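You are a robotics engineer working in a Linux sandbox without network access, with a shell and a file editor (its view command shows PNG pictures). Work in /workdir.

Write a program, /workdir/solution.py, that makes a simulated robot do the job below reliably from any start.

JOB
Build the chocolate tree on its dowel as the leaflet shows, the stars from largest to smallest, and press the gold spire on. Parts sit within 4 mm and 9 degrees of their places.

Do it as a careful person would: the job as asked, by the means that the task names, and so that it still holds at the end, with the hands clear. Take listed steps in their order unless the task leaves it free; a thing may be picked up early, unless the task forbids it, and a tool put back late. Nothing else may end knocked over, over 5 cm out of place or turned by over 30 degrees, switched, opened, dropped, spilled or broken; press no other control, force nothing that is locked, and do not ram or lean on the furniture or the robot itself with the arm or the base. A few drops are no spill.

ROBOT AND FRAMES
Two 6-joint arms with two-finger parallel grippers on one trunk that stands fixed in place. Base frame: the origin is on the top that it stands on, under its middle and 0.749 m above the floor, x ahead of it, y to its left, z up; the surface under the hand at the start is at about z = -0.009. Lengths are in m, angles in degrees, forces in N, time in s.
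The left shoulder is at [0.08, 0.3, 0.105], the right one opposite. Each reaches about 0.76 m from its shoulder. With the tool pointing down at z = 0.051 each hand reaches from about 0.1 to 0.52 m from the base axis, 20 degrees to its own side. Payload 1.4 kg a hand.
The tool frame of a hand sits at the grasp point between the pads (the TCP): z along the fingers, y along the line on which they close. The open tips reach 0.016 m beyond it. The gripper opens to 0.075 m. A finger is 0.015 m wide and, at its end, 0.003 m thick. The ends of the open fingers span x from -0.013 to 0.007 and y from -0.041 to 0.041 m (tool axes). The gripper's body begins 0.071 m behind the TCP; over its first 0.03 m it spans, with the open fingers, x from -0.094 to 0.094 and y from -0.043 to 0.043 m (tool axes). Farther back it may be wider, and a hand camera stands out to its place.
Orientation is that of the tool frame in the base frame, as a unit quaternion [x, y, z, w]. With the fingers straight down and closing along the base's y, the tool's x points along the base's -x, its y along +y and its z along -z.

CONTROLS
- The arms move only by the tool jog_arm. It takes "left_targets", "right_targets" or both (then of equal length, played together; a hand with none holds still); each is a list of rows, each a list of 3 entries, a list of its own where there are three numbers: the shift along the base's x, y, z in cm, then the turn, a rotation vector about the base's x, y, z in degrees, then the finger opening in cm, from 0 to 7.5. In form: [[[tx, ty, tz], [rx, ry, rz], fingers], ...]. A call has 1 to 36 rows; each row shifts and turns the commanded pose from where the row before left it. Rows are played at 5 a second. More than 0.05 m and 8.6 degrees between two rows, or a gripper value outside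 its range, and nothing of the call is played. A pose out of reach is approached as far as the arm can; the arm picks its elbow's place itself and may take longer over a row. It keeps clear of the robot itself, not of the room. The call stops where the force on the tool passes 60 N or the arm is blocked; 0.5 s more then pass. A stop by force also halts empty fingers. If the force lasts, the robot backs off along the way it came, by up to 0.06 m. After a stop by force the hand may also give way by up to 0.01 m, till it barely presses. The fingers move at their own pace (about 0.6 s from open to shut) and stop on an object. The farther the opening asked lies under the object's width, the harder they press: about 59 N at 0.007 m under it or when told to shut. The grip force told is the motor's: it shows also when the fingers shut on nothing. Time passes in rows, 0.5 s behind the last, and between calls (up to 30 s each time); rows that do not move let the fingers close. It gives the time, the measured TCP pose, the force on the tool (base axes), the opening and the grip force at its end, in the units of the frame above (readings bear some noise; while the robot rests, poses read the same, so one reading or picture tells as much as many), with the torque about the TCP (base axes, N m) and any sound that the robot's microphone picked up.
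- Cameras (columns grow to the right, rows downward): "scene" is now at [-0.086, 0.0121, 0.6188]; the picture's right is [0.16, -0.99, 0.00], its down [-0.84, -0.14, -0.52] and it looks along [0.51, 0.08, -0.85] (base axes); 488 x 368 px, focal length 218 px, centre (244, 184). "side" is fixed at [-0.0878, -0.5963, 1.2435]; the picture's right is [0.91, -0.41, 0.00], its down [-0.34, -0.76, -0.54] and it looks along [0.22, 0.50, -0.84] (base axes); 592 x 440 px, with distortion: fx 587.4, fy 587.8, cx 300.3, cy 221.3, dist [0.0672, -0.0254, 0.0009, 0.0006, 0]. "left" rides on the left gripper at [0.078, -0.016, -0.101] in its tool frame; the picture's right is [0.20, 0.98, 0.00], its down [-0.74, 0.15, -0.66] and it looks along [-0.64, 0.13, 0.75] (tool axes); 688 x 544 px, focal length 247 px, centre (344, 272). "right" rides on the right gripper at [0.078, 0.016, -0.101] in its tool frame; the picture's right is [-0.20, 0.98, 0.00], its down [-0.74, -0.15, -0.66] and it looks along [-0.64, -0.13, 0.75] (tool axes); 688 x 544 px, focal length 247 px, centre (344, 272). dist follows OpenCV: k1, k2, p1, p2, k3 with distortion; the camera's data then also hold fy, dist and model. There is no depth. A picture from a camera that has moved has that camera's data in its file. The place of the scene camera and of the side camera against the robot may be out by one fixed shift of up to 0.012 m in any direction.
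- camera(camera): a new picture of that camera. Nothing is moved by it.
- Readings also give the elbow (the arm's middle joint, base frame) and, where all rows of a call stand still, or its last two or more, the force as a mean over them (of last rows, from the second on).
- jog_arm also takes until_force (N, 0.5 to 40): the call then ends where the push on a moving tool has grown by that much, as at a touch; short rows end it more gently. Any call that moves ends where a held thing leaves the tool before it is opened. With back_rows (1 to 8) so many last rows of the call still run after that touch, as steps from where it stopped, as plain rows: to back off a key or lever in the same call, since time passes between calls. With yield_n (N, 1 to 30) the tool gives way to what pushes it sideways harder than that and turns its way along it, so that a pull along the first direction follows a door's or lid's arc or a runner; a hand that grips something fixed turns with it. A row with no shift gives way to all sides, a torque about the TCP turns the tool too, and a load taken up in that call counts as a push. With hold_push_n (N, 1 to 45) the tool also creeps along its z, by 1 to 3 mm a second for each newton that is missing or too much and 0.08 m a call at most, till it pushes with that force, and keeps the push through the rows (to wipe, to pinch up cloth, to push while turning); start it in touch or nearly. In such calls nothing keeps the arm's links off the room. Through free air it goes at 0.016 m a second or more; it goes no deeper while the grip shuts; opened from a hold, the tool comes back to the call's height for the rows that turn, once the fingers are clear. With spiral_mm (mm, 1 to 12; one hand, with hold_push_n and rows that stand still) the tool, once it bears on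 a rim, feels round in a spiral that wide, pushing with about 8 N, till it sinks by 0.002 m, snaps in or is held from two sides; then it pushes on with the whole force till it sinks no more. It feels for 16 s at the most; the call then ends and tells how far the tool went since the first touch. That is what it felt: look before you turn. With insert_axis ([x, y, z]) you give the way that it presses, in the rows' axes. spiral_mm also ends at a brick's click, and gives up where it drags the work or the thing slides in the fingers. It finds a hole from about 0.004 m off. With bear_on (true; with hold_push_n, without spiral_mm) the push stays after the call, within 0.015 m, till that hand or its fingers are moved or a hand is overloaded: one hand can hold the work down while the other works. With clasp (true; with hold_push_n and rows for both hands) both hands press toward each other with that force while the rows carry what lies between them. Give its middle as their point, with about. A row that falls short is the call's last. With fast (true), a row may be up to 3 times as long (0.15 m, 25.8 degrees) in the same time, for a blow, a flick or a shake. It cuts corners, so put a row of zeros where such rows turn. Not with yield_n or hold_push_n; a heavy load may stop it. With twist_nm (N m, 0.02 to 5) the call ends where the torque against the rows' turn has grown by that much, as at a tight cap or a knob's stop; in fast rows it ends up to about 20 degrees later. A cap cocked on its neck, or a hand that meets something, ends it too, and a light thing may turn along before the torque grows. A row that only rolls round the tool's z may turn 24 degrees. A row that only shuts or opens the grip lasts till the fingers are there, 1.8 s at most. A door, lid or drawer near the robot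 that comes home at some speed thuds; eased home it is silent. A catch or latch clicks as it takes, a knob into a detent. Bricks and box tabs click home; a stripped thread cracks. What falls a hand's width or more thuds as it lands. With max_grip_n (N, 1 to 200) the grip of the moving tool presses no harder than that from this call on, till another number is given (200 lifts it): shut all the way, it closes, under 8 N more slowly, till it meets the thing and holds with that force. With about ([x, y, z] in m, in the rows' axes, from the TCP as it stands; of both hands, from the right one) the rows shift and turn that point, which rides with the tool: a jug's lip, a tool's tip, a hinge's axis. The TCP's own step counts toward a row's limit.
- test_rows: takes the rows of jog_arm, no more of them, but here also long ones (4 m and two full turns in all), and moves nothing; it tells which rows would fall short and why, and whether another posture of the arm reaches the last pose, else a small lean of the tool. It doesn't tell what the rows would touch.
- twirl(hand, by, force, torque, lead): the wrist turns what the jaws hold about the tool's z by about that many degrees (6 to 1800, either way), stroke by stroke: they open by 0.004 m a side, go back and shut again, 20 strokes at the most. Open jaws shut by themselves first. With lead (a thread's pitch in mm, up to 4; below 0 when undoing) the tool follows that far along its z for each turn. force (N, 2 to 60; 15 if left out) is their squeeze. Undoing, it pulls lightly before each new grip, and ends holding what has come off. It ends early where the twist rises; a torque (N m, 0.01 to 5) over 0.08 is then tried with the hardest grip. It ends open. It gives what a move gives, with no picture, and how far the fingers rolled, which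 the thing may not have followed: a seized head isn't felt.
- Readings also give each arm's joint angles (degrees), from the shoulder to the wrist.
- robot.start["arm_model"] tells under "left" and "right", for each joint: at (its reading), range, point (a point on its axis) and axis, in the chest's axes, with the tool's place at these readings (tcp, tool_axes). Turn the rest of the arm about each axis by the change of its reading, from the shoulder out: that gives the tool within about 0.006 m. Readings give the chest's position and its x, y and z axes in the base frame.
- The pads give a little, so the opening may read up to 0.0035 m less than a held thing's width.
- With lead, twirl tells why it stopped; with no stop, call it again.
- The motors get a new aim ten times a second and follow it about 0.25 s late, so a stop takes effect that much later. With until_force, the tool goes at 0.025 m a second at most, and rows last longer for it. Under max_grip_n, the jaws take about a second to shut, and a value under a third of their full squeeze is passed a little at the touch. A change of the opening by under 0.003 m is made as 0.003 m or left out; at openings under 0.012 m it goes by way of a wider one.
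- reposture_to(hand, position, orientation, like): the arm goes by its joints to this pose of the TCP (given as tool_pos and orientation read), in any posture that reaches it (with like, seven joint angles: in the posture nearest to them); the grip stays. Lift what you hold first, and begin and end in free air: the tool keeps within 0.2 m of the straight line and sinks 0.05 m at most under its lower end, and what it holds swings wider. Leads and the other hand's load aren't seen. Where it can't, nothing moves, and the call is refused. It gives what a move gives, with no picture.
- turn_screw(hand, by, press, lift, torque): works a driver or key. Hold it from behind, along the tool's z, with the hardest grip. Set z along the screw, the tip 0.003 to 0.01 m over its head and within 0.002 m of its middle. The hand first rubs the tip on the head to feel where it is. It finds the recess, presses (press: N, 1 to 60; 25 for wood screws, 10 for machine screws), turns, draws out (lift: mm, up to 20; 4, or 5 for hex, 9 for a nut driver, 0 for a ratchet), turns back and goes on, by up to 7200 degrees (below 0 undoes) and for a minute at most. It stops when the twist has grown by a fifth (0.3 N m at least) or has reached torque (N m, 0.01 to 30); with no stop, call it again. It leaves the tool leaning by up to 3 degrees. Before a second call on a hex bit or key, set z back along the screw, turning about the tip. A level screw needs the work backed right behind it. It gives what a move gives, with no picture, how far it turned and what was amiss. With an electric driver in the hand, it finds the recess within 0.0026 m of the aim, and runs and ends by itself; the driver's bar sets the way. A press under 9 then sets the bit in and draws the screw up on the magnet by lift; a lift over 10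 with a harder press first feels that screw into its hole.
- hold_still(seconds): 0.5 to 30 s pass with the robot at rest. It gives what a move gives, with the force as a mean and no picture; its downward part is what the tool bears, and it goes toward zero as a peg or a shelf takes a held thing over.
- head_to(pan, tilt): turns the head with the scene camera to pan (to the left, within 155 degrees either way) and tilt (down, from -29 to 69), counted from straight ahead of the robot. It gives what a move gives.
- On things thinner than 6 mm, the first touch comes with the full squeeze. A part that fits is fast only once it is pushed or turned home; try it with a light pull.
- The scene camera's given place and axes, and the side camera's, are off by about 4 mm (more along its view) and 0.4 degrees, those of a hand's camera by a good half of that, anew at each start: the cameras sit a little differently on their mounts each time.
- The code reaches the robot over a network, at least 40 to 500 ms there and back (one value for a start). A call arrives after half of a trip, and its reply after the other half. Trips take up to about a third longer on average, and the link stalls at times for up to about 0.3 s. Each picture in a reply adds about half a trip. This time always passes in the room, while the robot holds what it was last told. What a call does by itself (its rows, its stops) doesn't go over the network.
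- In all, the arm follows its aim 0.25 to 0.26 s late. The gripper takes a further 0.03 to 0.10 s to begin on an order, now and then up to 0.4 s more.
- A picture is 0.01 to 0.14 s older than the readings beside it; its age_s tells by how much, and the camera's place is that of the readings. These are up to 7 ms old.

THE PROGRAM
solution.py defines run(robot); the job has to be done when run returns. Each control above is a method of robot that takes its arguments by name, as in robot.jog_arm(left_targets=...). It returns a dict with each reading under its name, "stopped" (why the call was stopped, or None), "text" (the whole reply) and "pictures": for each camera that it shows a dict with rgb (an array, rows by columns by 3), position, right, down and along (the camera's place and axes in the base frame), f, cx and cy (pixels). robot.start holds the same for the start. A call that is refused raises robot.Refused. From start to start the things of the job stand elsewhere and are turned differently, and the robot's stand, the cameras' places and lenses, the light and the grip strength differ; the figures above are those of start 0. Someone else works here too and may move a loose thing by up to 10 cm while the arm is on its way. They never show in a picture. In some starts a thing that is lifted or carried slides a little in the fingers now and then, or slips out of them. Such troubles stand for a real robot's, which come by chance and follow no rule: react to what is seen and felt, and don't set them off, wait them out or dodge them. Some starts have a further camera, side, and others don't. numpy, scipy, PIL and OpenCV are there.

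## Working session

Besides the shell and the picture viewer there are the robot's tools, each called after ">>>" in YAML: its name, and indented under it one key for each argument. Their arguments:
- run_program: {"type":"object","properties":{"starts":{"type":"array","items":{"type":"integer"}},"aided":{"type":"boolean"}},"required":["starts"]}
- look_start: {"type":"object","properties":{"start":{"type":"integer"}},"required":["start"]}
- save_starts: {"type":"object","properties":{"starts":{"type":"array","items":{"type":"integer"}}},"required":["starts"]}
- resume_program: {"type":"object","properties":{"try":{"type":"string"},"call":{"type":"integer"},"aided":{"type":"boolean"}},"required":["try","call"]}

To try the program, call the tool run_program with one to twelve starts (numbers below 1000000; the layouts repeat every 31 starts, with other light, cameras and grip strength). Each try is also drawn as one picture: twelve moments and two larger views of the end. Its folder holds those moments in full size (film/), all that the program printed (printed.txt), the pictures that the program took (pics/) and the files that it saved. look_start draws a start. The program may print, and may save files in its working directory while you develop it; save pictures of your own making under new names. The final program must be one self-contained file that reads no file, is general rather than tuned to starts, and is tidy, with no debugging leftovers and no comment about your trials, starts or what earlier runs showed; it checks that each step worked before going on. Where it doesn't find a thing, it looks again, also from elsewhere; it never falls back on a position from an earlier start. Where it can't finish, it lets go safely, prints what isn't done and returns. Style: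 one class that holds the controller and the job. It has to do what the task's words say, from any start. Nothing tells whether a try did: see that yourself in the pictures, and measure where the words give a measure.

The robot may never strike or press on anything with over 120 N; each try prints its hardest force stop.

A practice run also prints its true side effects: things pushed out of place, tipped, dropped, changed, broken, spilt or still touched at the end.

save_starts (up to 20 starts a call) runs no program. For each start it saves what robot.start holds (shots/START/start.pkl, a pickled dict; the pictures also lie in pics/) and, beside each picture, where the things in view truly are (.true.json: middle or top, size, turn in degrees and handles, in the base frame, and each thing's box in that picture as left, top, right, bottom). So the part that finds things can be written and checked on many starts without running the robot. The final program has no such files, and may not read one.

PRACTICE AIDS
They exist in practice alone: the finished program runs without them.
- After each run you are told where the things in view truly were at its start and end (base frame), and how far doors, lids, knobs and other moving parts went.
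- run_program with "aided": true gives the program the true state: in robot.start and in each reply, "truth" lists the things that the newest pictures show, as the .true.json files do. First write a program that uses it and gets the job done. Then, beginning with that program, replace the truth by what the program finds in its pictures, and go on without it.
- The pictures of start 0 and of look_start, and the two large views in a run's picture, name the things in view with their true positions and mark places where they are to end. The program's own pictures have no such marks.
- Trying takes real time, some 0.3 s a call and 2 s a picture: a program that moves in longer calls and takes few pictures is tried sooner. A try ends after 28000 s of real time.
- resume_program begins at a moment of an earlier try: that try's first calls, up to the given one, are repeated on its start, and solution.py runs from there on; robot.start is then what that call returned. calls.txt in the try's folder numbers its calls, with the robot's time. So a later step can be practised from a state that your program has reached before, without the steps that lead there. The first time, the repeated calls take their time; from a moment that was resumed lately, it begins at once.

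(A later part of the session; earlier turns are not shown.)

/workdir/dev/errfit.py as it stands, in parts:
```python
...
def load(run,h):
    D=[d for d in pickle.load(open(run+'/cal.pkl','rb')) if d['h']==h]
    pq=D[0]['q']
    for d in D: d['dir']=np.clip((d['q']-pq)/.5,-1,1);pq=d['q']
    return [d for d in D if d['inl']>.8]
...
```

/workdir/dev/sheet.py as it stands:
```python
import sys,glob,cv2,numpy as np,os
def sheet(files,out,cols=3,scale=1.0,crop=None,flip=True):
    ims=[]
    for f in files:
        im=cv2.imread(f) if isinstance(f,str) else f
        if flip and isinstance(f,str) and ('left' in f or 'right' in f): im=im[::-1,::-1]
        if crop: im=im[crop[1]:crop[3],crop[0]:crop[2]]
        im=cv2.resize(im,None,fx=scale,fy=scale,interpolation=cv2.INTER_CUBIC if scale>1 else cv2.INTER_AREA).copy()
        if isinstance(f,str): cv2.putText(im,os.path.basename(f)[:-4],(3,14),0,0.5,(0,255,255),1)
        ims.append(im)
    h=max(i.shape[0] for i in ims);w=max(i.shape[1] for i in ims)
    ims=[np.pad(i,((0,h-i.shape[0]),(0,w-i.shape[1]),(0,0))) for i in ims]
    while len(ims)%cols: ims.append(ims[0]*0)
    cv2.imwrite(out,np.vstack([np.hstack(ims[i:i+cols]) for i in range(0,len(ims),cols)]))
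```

```bash
cd /workdir; ls runs/009_start8/pics/*.png runs/010_start8/pics/*.png runs/008_start8/pics/*.png | tr '\n' ' '; grep pic runs/009_start8/printed.txt; grep pic runs/010_start8/printed.txt; python - <<'E'
import sys,glob;sys.path.insert(0,'dev')
from sheet import sheet
f=sorted(glob.glob('runs/009_start8/pics/*_right.png'))[1:]
g=sorted(glob.glob('runs/010_start8/pics/*_right.png'))[1:]
print(len(f),len(g))
sheet(f[-13:][:12],'v/a.png',cols=4,scale=.62)
sheet(g[:8],'v/b.png',cols=4,scale=.62)
E
```

```text
runs/008_start8/pics/000_left.png runs/008_start8/pics/000_right.png runs/008_start8/pics/000_scene.png runs/008_start8/pics/000_side.png runs/008_start8/pics/147_right.png runs/008_start8/pics/152_right.png runs/008_start8/pics/158_right.png runs/008_start8/pics/163_right.png runs/008_start8/pics/168_right.png runs/008_start8/pics/170_right.png runs/008_start8/pics/172_right.png runs/008_start8/pics/174_right.png runs/009_start8/pics/000_left.png runs/009_start8/pics/000_right.png runs/009_start8/pics/000_scene.png runs/009_start8/pics/000_side.png runs/009_start8/pics/010_right.png runs/009_start8/pics/017_right.png runs/009_start8/pics/019_right.png runs/009_start8/pics/022_right.png runs/009_start8/pics/028_right.png runs/009_start8/pics/039_right.png runs/009_start8/pics/041_right.png runs/009_start8/pics/050_right.png runs/009_start8/pics/056_right.png runs/009_start8/pics/059_right.png runs/009_start8/pics/061_right.png runs/009_start8/pics/064_right.png runs/009_start8/pics/071_right.png runs/009_start8/pics/072_scene.png runs/010_start8/pics/000_left.png runs/010_start8/pics/000_right.png runs/010_start8/pics/000_scene.png runs/010_start8/pics/000_side.png runs/010_start8/pics/004_right.png runs/010_start8/pics/007_right.png runs/010_start8/pics/009_right.png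 runs/010_start8/pics/011_right.png runs/010_start8/pics/016_right.png runs/010_start8/pics/021_right.png runs/010_start8/pics/029_right.png runs/010_start8/pics/037_right.png runs/010_start8/pics/044_right.png runs/010_start8/pics/052_right.png runs/010_start8/pics/057_right.png pic 1 call 8 over trunk tool [0.2108 0.0926 0.0449]
pic 2 call 14 at trunk tool [0.2102 0.0934 0.0157]
pic 3 call 16 gripped tool [0.2115 0.0929 0.0156]
pic 4 call 18 lifted tool [0.2113 0.0925 0.0913]
pic 5 call 23 hover tool [ 0.4898 -0.1509  0.2268]
pic 6 call 32 low tool [ 0.49   -0.1511  0.1344]
pic 7 call 34 released tool [ 0.4912 -0.151   0.1346]
pic 8 call 41 over star tool [ 0.3565 -0.3911  0.0346]
pic 9 call 46 at star tool [ 0.3561 -0.3912  0.0148]
pic 10 call 48 gripped tool [ 0.3605 -0.3925  0.0154]
pic 11 call 50 lifted tool [ 0.3537 -0.3905  0.0901]
pic 12 call 52 10 s tool [ 0.3537 -0.3905  0.09  ]
pic 13 call 58 hover tool [ 0.4415 -0.1663  0.2272]
pic 14 call 59  tool 
pic 1 call 4 over tool [ 0.2499 -0.2943  0.0474]
pic 2 call 6 at tool [ 0.2498 -0.2931  0.0184]
pic 3 call 8 gripped tool [ 0.2497 -0.2941  0.0181]
pic 4 call 10 lifted tool [ 0.2491 -0.2945  0.1164]
pic 5 call 13 high tool [ 0.487  -0.1525  0.2464]
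pic 6 call 18 hover tool [ 0.4867 -0.1506  0.2188]
pic 7 call 25  tool [ 0.488  -0.1484  0.2103]
pic 8 call 31  tool [ 0.4895 -0.1481  0.2088]
pic 9 call 37  tool [ 0.491  -0.148   0.2078]
pic 10 call 44 low tool [ 0.4913 -0.1468  0.2066]
pic 11 call 48 released tool [ 0.4421 -0.1665  0.1879]
dict_keys(['stopped', 'text', 'right hand would fall short', 'truth', 'pictures']) right hand would fall short: row 1 (row 1: the arm would meet the robot's body; short by 0.066 m and 5.0 degrees; no clear posture reaches the last pose from here; it does with the tool turned by [-26.0, 0.0, -15.0] degrees about the base axes)
dict_keys(['stopped', 'text', 'every row is in reach', 'truth', 'pictures']) every row is in reach
dict_keys(['stopped', 'text', 'every row is in reach', 'truth', 'pictures']) every row is in reach
13 11
```

View /workdir/v/a.png

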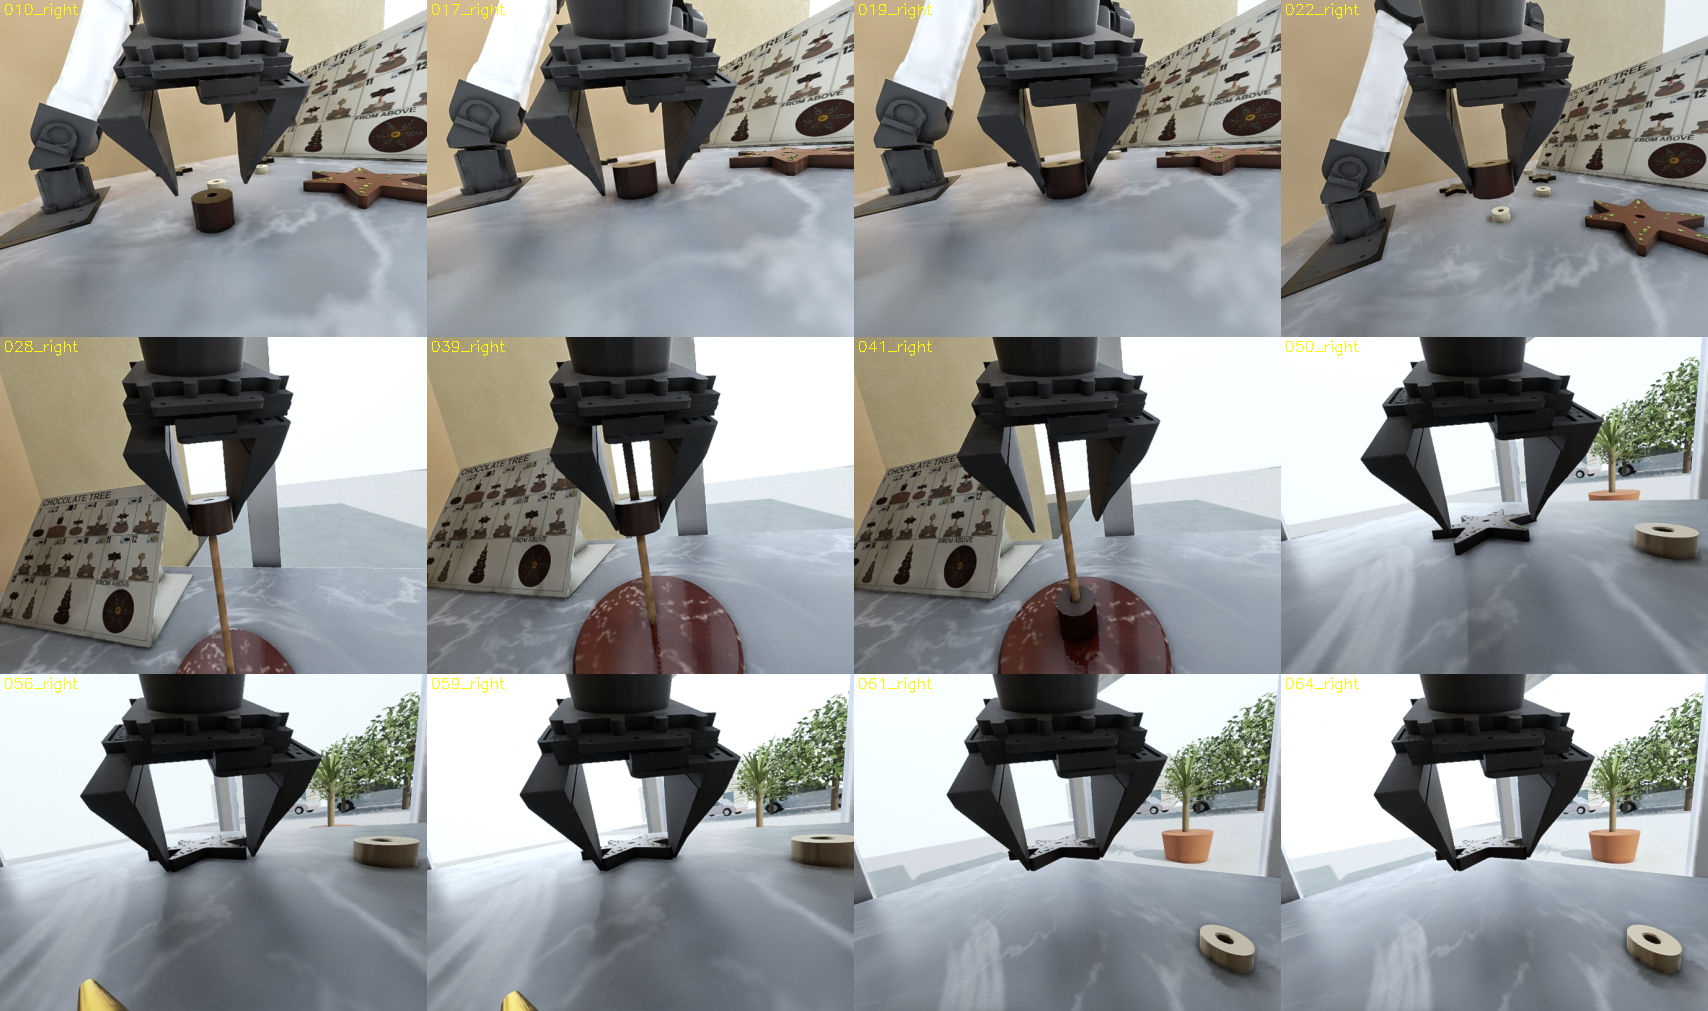

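View /workdir/v/b.png

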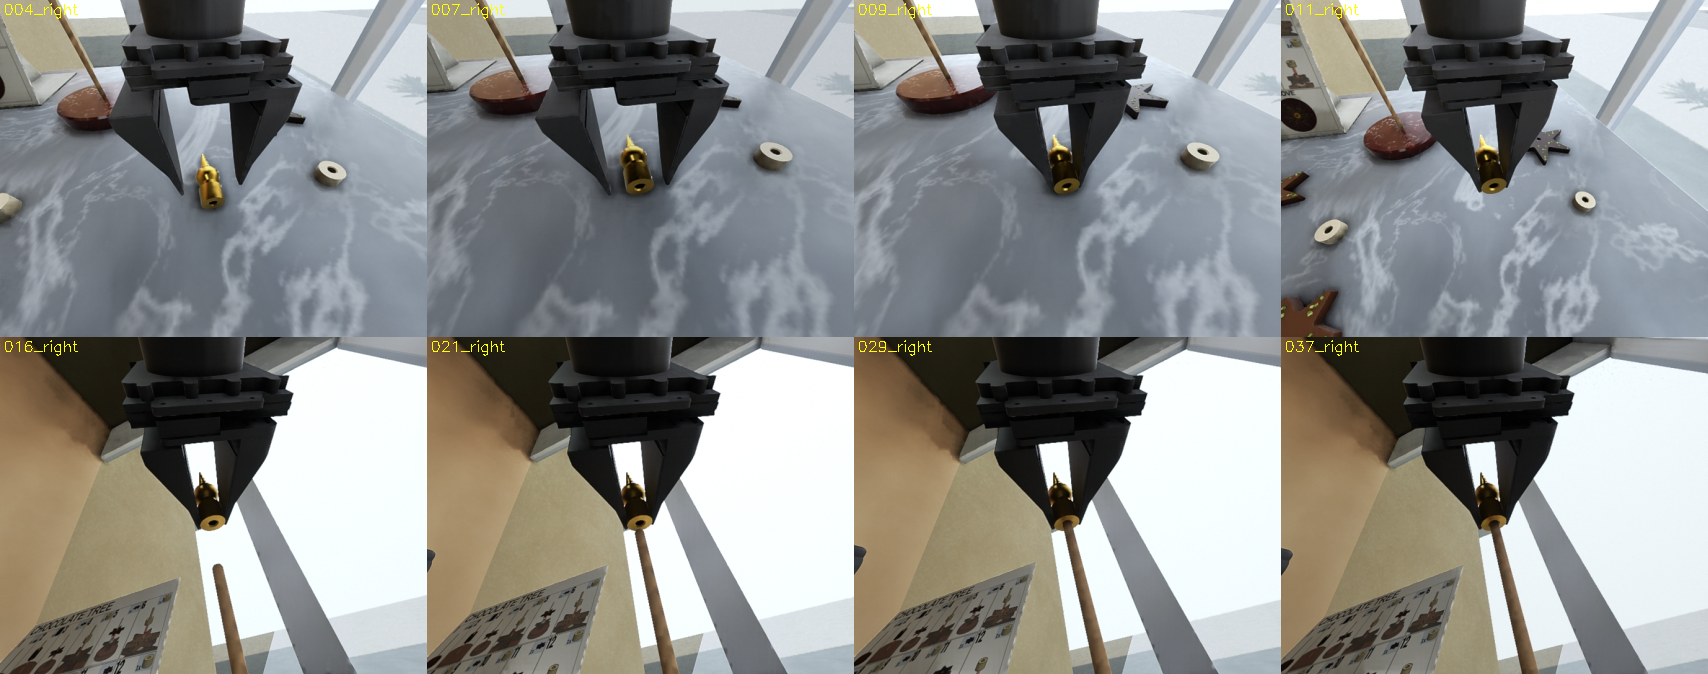

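```bash
cd /workdir; cat runs/009_start8/pics/028_right.json; echo; python - <<'E'
import pickle
L=pickle.load(open('runs/009_start8/log.pkl','rb'))
print(L[0][2].keys())
for n,k,r in L[21:25]:
    print(n,{a:b for a,b in r.items() if a not in('pictures','truth')})
    for c,p in r.get('pictures',{}).items(): print(c,{a:b for a,b in p.items() if a!='rgb'})
    if 'truth' in r: print(r['truth'][:2])
E
head -30 runs/009_start8/calls.txt | cut -c1-200; cat dev/tint.py; cat dev/rect.py
```

```text
{"position": [0.3635, -0.1736, 0.2571], "right": [-0.1625, 0.975, 0.1518], "down": [0.1389, -0.1298, 0.9818], "along": [0.9769, 0.1806, -0.1143], "f": 247.4, "cx": 344.0, "cy": 272.0, "age_s": 0.107}
dict_keys(['stopped', 'text', 'clock', 'left_tool_pos', 'left_orientation', 'left_contact_force', 'left_moment', 'left_finger_gap', 'left_gripper_force', 'left_joint angles', 'left_elbow', 'right_tool_pos', 'right_orientation', 'right_contact_force', 'right_moment', 'right_finger_gap', 'right_gripper_force', 'right_joint angles', 'right_elbow', 'chest position', 'chest axes', 'head pan, tilt', 'truth', 'pictures', 'arm_model'])
jog_arm {'stopped': None, 'text': "clock: 32.5\nleft_tool_pos: [0.3987, 0.297, 0.1315]\nleft_orientation: [-0.001, 1.0, -0.003, 0.003]\nleft_contact_force: [-0.3, 0.2, -1.1]\nleft_moment: [-0.01, -0.01, 0.05]\nleft_finger_gap: 0.0751\nleft_gripper_force: 0.0\nleft_joint angles: [0.3, 24.8, 0.0, 72.7, 82.2, 89.7, 0.5]\nleft_elbow: [0.191, 0.2989, 0.3447]\nright_tool_pos: [0.4864, -0.1483, 0.2333]\nright_orientation: [-0.145, 0.921, 0.063, 0.356]\nright_contact_force: [4.9, 2.8, 2.3]\nright_moment: [-0.03, 0.08, 0.02]\nright_finger_gap: 0.0368\nright_gripper_force: 16.6\nright_joint angles: [19.6, 13.9, 0.0, 71.5, 52.2, 90.5, 1.6]\nright_elbow: [0.1391, -0.2717,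 0.361]\nright joints allow a turn about the tool's z of: [120.0, -120.0]\nchest position: [0.0002, 0.0, 0.105]\nchest axes: [[1.0, 0.0, 0.0], [0.0, 1.0, 0.0], [0.0, 0.0, 1.0]]\nhead pan, tilt: [-5.6, 56.3]", 'clock': 32.5, 'left_tool_pos': [0.3987, 0.297, 0.1315], 'left_orientation': [-0.001, 1.0, -0.003, 0.003], 'left_contact_force': [-0.3, 0.2, -1.1], 'left_moment': [-0.01, -0.01, 0.05], 'left_finger_gap': 0.0751, 'left_gripper_force': 0.0, 'left_joint angles': [0.3, 24.8, 0.0, 72.7, 82.2, 89.7, 0.5], 'left_elbow': [0.191, 0.2989, 0.3447], 'right_tool_pos': [0.4864, -0.1483, 0.2333], 'right_orientation': [-0.145, 0.921, 0.063, 0.356], 'right_contact_force': [4.9, 2.8, 2.3], 'right_moment': [-0.03, 0.08, 0.02], 'right_finger_gap': 0.0368, 'right_gripper_force': 16.6, 'right_joint angles': [19.6, 13.9, 0.0, 71.5, 52.2, 90.5, 1.6], 'right_elbow': [0.1391, -0.2717, 0.361], "right joints allow a turn about the tool's z of": [120.0, -120.0], 'chest position': [0.0002, 0.0, 0.105], 'chest axes': [[1.0, 0.0, 0.0], [0.0, 1.0, 0.0], [0.0, 0.0, 1.0]], 'head pan, tilt': [-5.6, 56.3]}
[{'name': 'marble tree foot', 'centre': [0.493, -0.149, 0.102], 'size': [0.15, 0.15, 0.206], 'yaw': -22.0, 'tilt': 0, 'foot_top_z': [-0.001, 0.205]}, {'name': 'chocolate trunk', 'centre': [0.49, -0.151, 0.221], 'size': [0.038, 0.038, 0.026], 'yaw': -104.0, 'tilt': 1, 'foot_top_z': [0.207, 0.234]}]
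jog_arm {'stopped': None, 'text': "clock: 33.5\nleft_tool_pos: [0.3987, 0.297, 0.1315]\nleft_orientation: [-0.001, 1.0, -0.003, 0.003]\nleft_contact_force: [-0.8, 0.0, -0.4]\nleft_moment: [0.03, 0.02, 0.0]\nleft_finger_gap: 0.0751\nleft_gripper_force: 0.1\nleft_joint angles: [0.3, 24.8, 0.0, 72.7, 82.2, 89.7, 0.5]\nleft_elbow: [0.191, 0.2989, 0.3447]\nright_tool_pos: [0.4885, -0.1484, 0.2363]\nright_orientation: [-0.143, 0.92, 0.064, 0.36]\nright_contact_force: [-5.3, -1.8, -4.3]\nright_moment: [-0.05, -0.01, -0.03]\nright_finger_gap: 0.0368\nright_gripper_force: 16.8\nright_joint angles: [19.5, 14.0, 0.0, 71.0, 52.0, 90.3, 1.6]\nright_elbow: [0.1391, -0.2717, 0.361]\nright joints allow a turn about the tool's z of: [120.0, -120.0]\nchest position: [0.0002, 0.0, 0.105]\nchest axes: [[1.0, 0.0, 0.0], [0.0, 1.0, 0.0], [0.0, 0.0, 1.0]]\nhead pan, tilt: [-5.6, 56.3]", 'clock': 33.5, 'left_tool_pos': [0.3987, 0.297, 0.1315], 'left_orientation': [-0.001, 1.0, -0.003, 0.003], 'left_contact_force': [-0.8, 0.0, -0.4], 'left_moment': [0.03, 0.02, 0.0], 'left_finger_gap': 0.0751, 'left_gripper_force': 0.1, 'left_joint angles': [0.3, 24.8, 0.0, 72.7, 82.2, 89.7, 0.5], 'left_elbow': [0.191, 0.2989, 0.3447], 'right_tool_pos': [0.4885, -0.1484, 0.2363], 'right_orientation': [-0.143, 0.92, 0.064, 0.36], 'right_contact_force': [-5.3, -1.8, -4.3], 'right_moment': [-0.05, -0.01, -0.03], 'right_finger_gap': 0.0368, 'right_gripper_force': 16.8, 'right_joint angles': [19.5, 14.0, 0.0, 71.0, 52.0, 90.3, 1.6], 'right_elbow': [0.1391, -0.2717, 0.361], "right joints allow a turn about the tool's z of": [120.0, -120.0], 'chest position': [0.0002, 0.0, 0.105], 'chest axes': [[1.0, 0.0, 0.0], [0.0, 1.0, 0.0], [0.0, 0.0, 1.0]], 'head pan, tilt': [-5.6, 56.3]}
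[{'name': 'marble tree foot', 'centre': [0.493, -0.149, 0.102], 'size': [0.15, 0.15, 0.206], 'yaw': -22.0, 'tilt': 0, 'foot_top_z': [-0.001, 0.205]}, {'name': 'chocolate trunk', 'centre': [0.492, -0.15, 0.224], 'size': [0.038, 0.038, 0.026], 'yaw': -104.0, 'tilt': 0, 'foot_top_z': [0.211, 0.237]}]
camera {'stopped': None, 'text': 'taken', 'taken': ''}
right {'position': array([ 0.3635, -0.1736,  0.2571]), 'right': array([-0.1625,  0.975 ,  0.1518]), 'down': array([ 0.1389, -0.1298,  0.9818]), 'along': array([ 0.9769,  0.1806, -0.1143]), 'f': 247.4, 'cx': 344.0, 'cy': 272.0, 'age_s': 0.107}
[{'name': 'marble tree foot', 'centre': [0.493, -0.149, 0.102], 'size': [0.15, 0.15, 0.206], 'yaw': -22.0, 'tilt': 0, 'foot_top_z': [-0.001, 0.205]}, {'name': 'chocolate trunk', 'centre': [0.492, -0.15, 0.225], 'size': [0.038, 0.038, 0.026], 'yaw': -104.0, 'tilt': 0, 'foot_top_z': [0.212, 0.238]}]
jog_arm {'stopped': None, 'text': "clock: 35.1\nleft_tool_pos: [0.3987, 0.297, 0.1315]\nleft_orientation: [-0.001, 1.0, -0.003, 0.003]\nleft_contact_force: [0.1, -0.1, 0.1]\nleft_moment: [0.0, 0.0, 0.02]\nleft_finger_gap: 0.0751\nleft_gripper_force: 0.1\nleft_joint angles: [0.3, 24.8, 0.0, 72.7, 82.2, 89.7, 0.5]\nleft_elbow: [0.191, 0.2989, 0.3447]\nright_tool_pos: [0.4886, -0.1483, 0.2321]\nright_orientation: [-0.144, 0.92, 0.064, 0.359]\nright_contact_force: [4.8, 2.6, 3.9]\nright_moment: [-0.09, 0.04, -0.02]\nright_finger_gap: 0.0368\nright_gripper_force: 16.8\nright_joint angles: [19.5, 13.9, 0.0, 72.1, 51.2, 90.4, 1.6]\nright_elbow: [0.1391, -0.2717, 0.361]\nright joints allow a turn about the tool's z of: [120.0, -120.0]\nchest position: [0.0002, 0.0, 0.105]\nchest axes: [[1.0, 0.0, 0.0], [0.0, 1.0, 0.0], [0.0, 0.0, 1.0]]\nhead pan, tilt: [-5.6, 56.3]", 'clock': 35.1, 'left_tool_pos': [0.3987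, 0.297, 0.1315], 'left_orientation': [-0.001, 1.0, -0.003, 0.003], 'left_contact_force': [0.1, -0.1, 0.1], 'left_moment': [0.0, 0.0, 0.02], 'left_finger_gap': 0.0751, 'left_gripper_force': 0.1, 'left_joint angles': [0.3, 24.8, 0.0, 72.7, 82.2, 89.7, 0.5], 'left_elbow': [0.191, 0.2989, 0.3447], 'right_tool_pos': [0.4886, -0.1483, 0.2321], 'right_orientation': [-0.144, 0.92, 0.064, 0.359], 'right_contact_force': [4.8, 2.6, 3.9], 'right_moment': [-0.09, 0.04, -0.02], 'right_finger_gap': 0.0368, 'right_gripper_force': 16.8, 'right_joint angles': [19.5, 13.9, 0.0, 72.1, 51.2, 90.4, 1.6], 'right_elbow': [0.1391, -0.2717, 0.361], "right joints allow a turn about the tool's z of": [120.0, -120.0], 'chest position': [0.0002, 0.0, 0.105], 'chest axes': [[1.0, 0.0, 0.0], [0.0, 1.0, 0.0], [0.0, 0.0, 1.0]], 'head pan, tilt': [-5.6, 56.3]}
[{'name': 'marble tree foot', 'centre': [0.493, -0.149, 0.102], 'size': [0.15, 0.15, 0.206], 'yaw': -22.0, 'tilt': 0, 'foot_top_z': [-0.001, 0.205]}, {'name': 'chocolate trunk', 'centre': [0.492, -0.15, 0.219], 'size': [0.038, 0.038, 0.026], 'yaw': -104.0, 'tilt': 0, 'foot_top_z': [0.206, 0.232]}]
1 1.7 s jog_arm
2 7.3 s jog_arm
3 9.0 s jog_arm
4 10.0 s jog_arm
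5 11.0 s jog_arm
6 12.0 s jog_arm
7 12.9 s jog_arm
8 13.2 s camera
9 15.1 s jog_arm
10 16.1 s jog_arm
11 17.1 s jog_arm
12 18.0 s jog_arm
13 19.0 s jog_arm
14 19.3 s camera
15 22.2 s jog_arm
16 22.4 s camera
17 24.2 s jog_arm
18 24.4 s camera
19 27.6 s jog_arm
20 31.3 s jog_arm
21 32.5 s jog_arm
22 33.5 s jog_arm
23 33.7 s camera
24 35.1 s jog_arm
25 36.2 s jog_arm
26 37.4 s jog_arm
27 38.6 s jog_arm
28 40.4 s jog_arm
29 42.1 s jog_arm
30 43.9 s jog_arm
import sys;sys.path.insert(0,'dev')
from vis0 import *
from sheet import sheet
import json,glob
np.set_printoptions(precision=2,suppress=True,linewidth=200)
S={};ims=[]
for st in range(31):
    v=View(loadpic(f'shots/{st}/pics/000_scene'));tr=json.load(open(f'shots/{st}/pics/000_scene.true.json'))['things'];C=inv(v.pose)
    L=np.log(v.im+8);g=np.stack(np.meshgrid(np.arange(.1,.55,.01),np.arange(-.25,.25,.01),[0]),-1).reshape(-1,3)
    def at(P):
        u=v.px(app(C,P)).astype('f4');return cv2.remap(L,u[None,:,0],u[None,:,1],1)[0]
    tb=np.median(at(g),0)
    for t in tr:
        n=t['name'];c=np.array(t['centre']);a=np.arange(12)/12*6.28;ring=np.c_[np.cos(a),np.sin(a),0*a]
        if 'leaf' in n:
            if st in (1,5,7,17,28,14):
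                M=T(rz(t['yaw']),(*c[:2],t['foot_top_z'][0]));u,w=np.meshgrid(np.arange(-.25,.25,.001),np.arange(.32,-.04,-.001));le=np.radians(18)
                U=v.px(app(C@M,np.stack([u,-.0965+w*np.sin(le),w*np.cos(le)],-1))).astype('f4');im=cv2.remap(v.rgb[:,:,::-1].copy(),U[...,0],U[...,1],2);cv2.rectangle(im,(40,40),(460,320),(0,0,255),1);ims.append(im)
            continue
        if abs(c[1])>.22: continue
        k=n.split()[-1];r={'ring':.009,'trunk':.011,'star':.014,'foot':.045,'spire':.005}[k];c[2]=t['foot_top_z'][1] if k not in('foot','spire') else .015
        d=np.median(at(c+ring*r),0)-tb
        if k=='star': k+=str(int(np.argmin([abs(s[0]*2-t['size'][0]) for s in STARS]))%2)
        S.setdefault(k,[]).append([d.mean(),d[0]-d[1],d[1]-d[2]])
    d=at(g)-tb;S.setdefault('table',[]).extend(np.c_[d.mean(1),d[:,0]-d[:,1],d[:,1]-d[:,2]][::20])
for k,x in S.items(): print(k,len(x),*[n+' '+str(np.percentile(np.array(x)[:,i],[2,10,50,90,98])) for i,n in enumerate(('light','r-g','g-b'))])
sheet(ims,'v/a.png',3)
import sys;sys.path.insert(0,'dev')
from base import *
from sheet import sheet
from scipy.optimize import least_squares
import json
P='runs/006_start8/pics/'
out=[]
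for n,seed,Rt in [('049_right',(362,392),0.066),('085_left',(347,377),0.058),('093_left',(338,368),0.05),('030_right',(333,385),0.043),('101_left',(338,378),0.036),('038_right',(333,375),0.029)]:
    im=cv2.imread(P+n+'.png');f=im.astype(float)
    seed=(688-seed[0],544-seed[1])
    m=((f[...,2]+4)/(f[...,0]+4)>1.12)|(f.max(2)<42)|((f[...,1]+4)/(f[...,0]+4)>1.25)
    if n=='049_right': m=((f[...,2]+4)/(f[...,0]+4)>1.02)|((f[...,1]+4)/(f[...,0]+4)>1.25)
    j=json.load(open(P+n+'.json'));R=np.array([j['right'],j['down'],j['along']]);c=np.array(j['position'])
    d=R.T@np.array([(seed[0]-344)/247.4,(seed[1]-272)/247.4,1]);p=c+d*(0.011-c[2])/d[2]
    g=(np.arange(640)-320)*Rt*1.25/320;X,Y=np.meshgrid(g,g)
    Q=(np.stack([p[0]+X,p[1]-Y,0*X+0.011],-1)-c)@R.T
    w=cv2.remap(im,(Q[...,0]/Q[...,2]*247.4+343.5).astype('f4'),(Q[...,1]/Q[...,2]*247.4+271.5).astype('f4'),cv2.INTER_CUBIC)
    out.append(((w/255.)**.7*255).astype('u1'));print(n,p)
sheet(out,'v/a.png',3)
```

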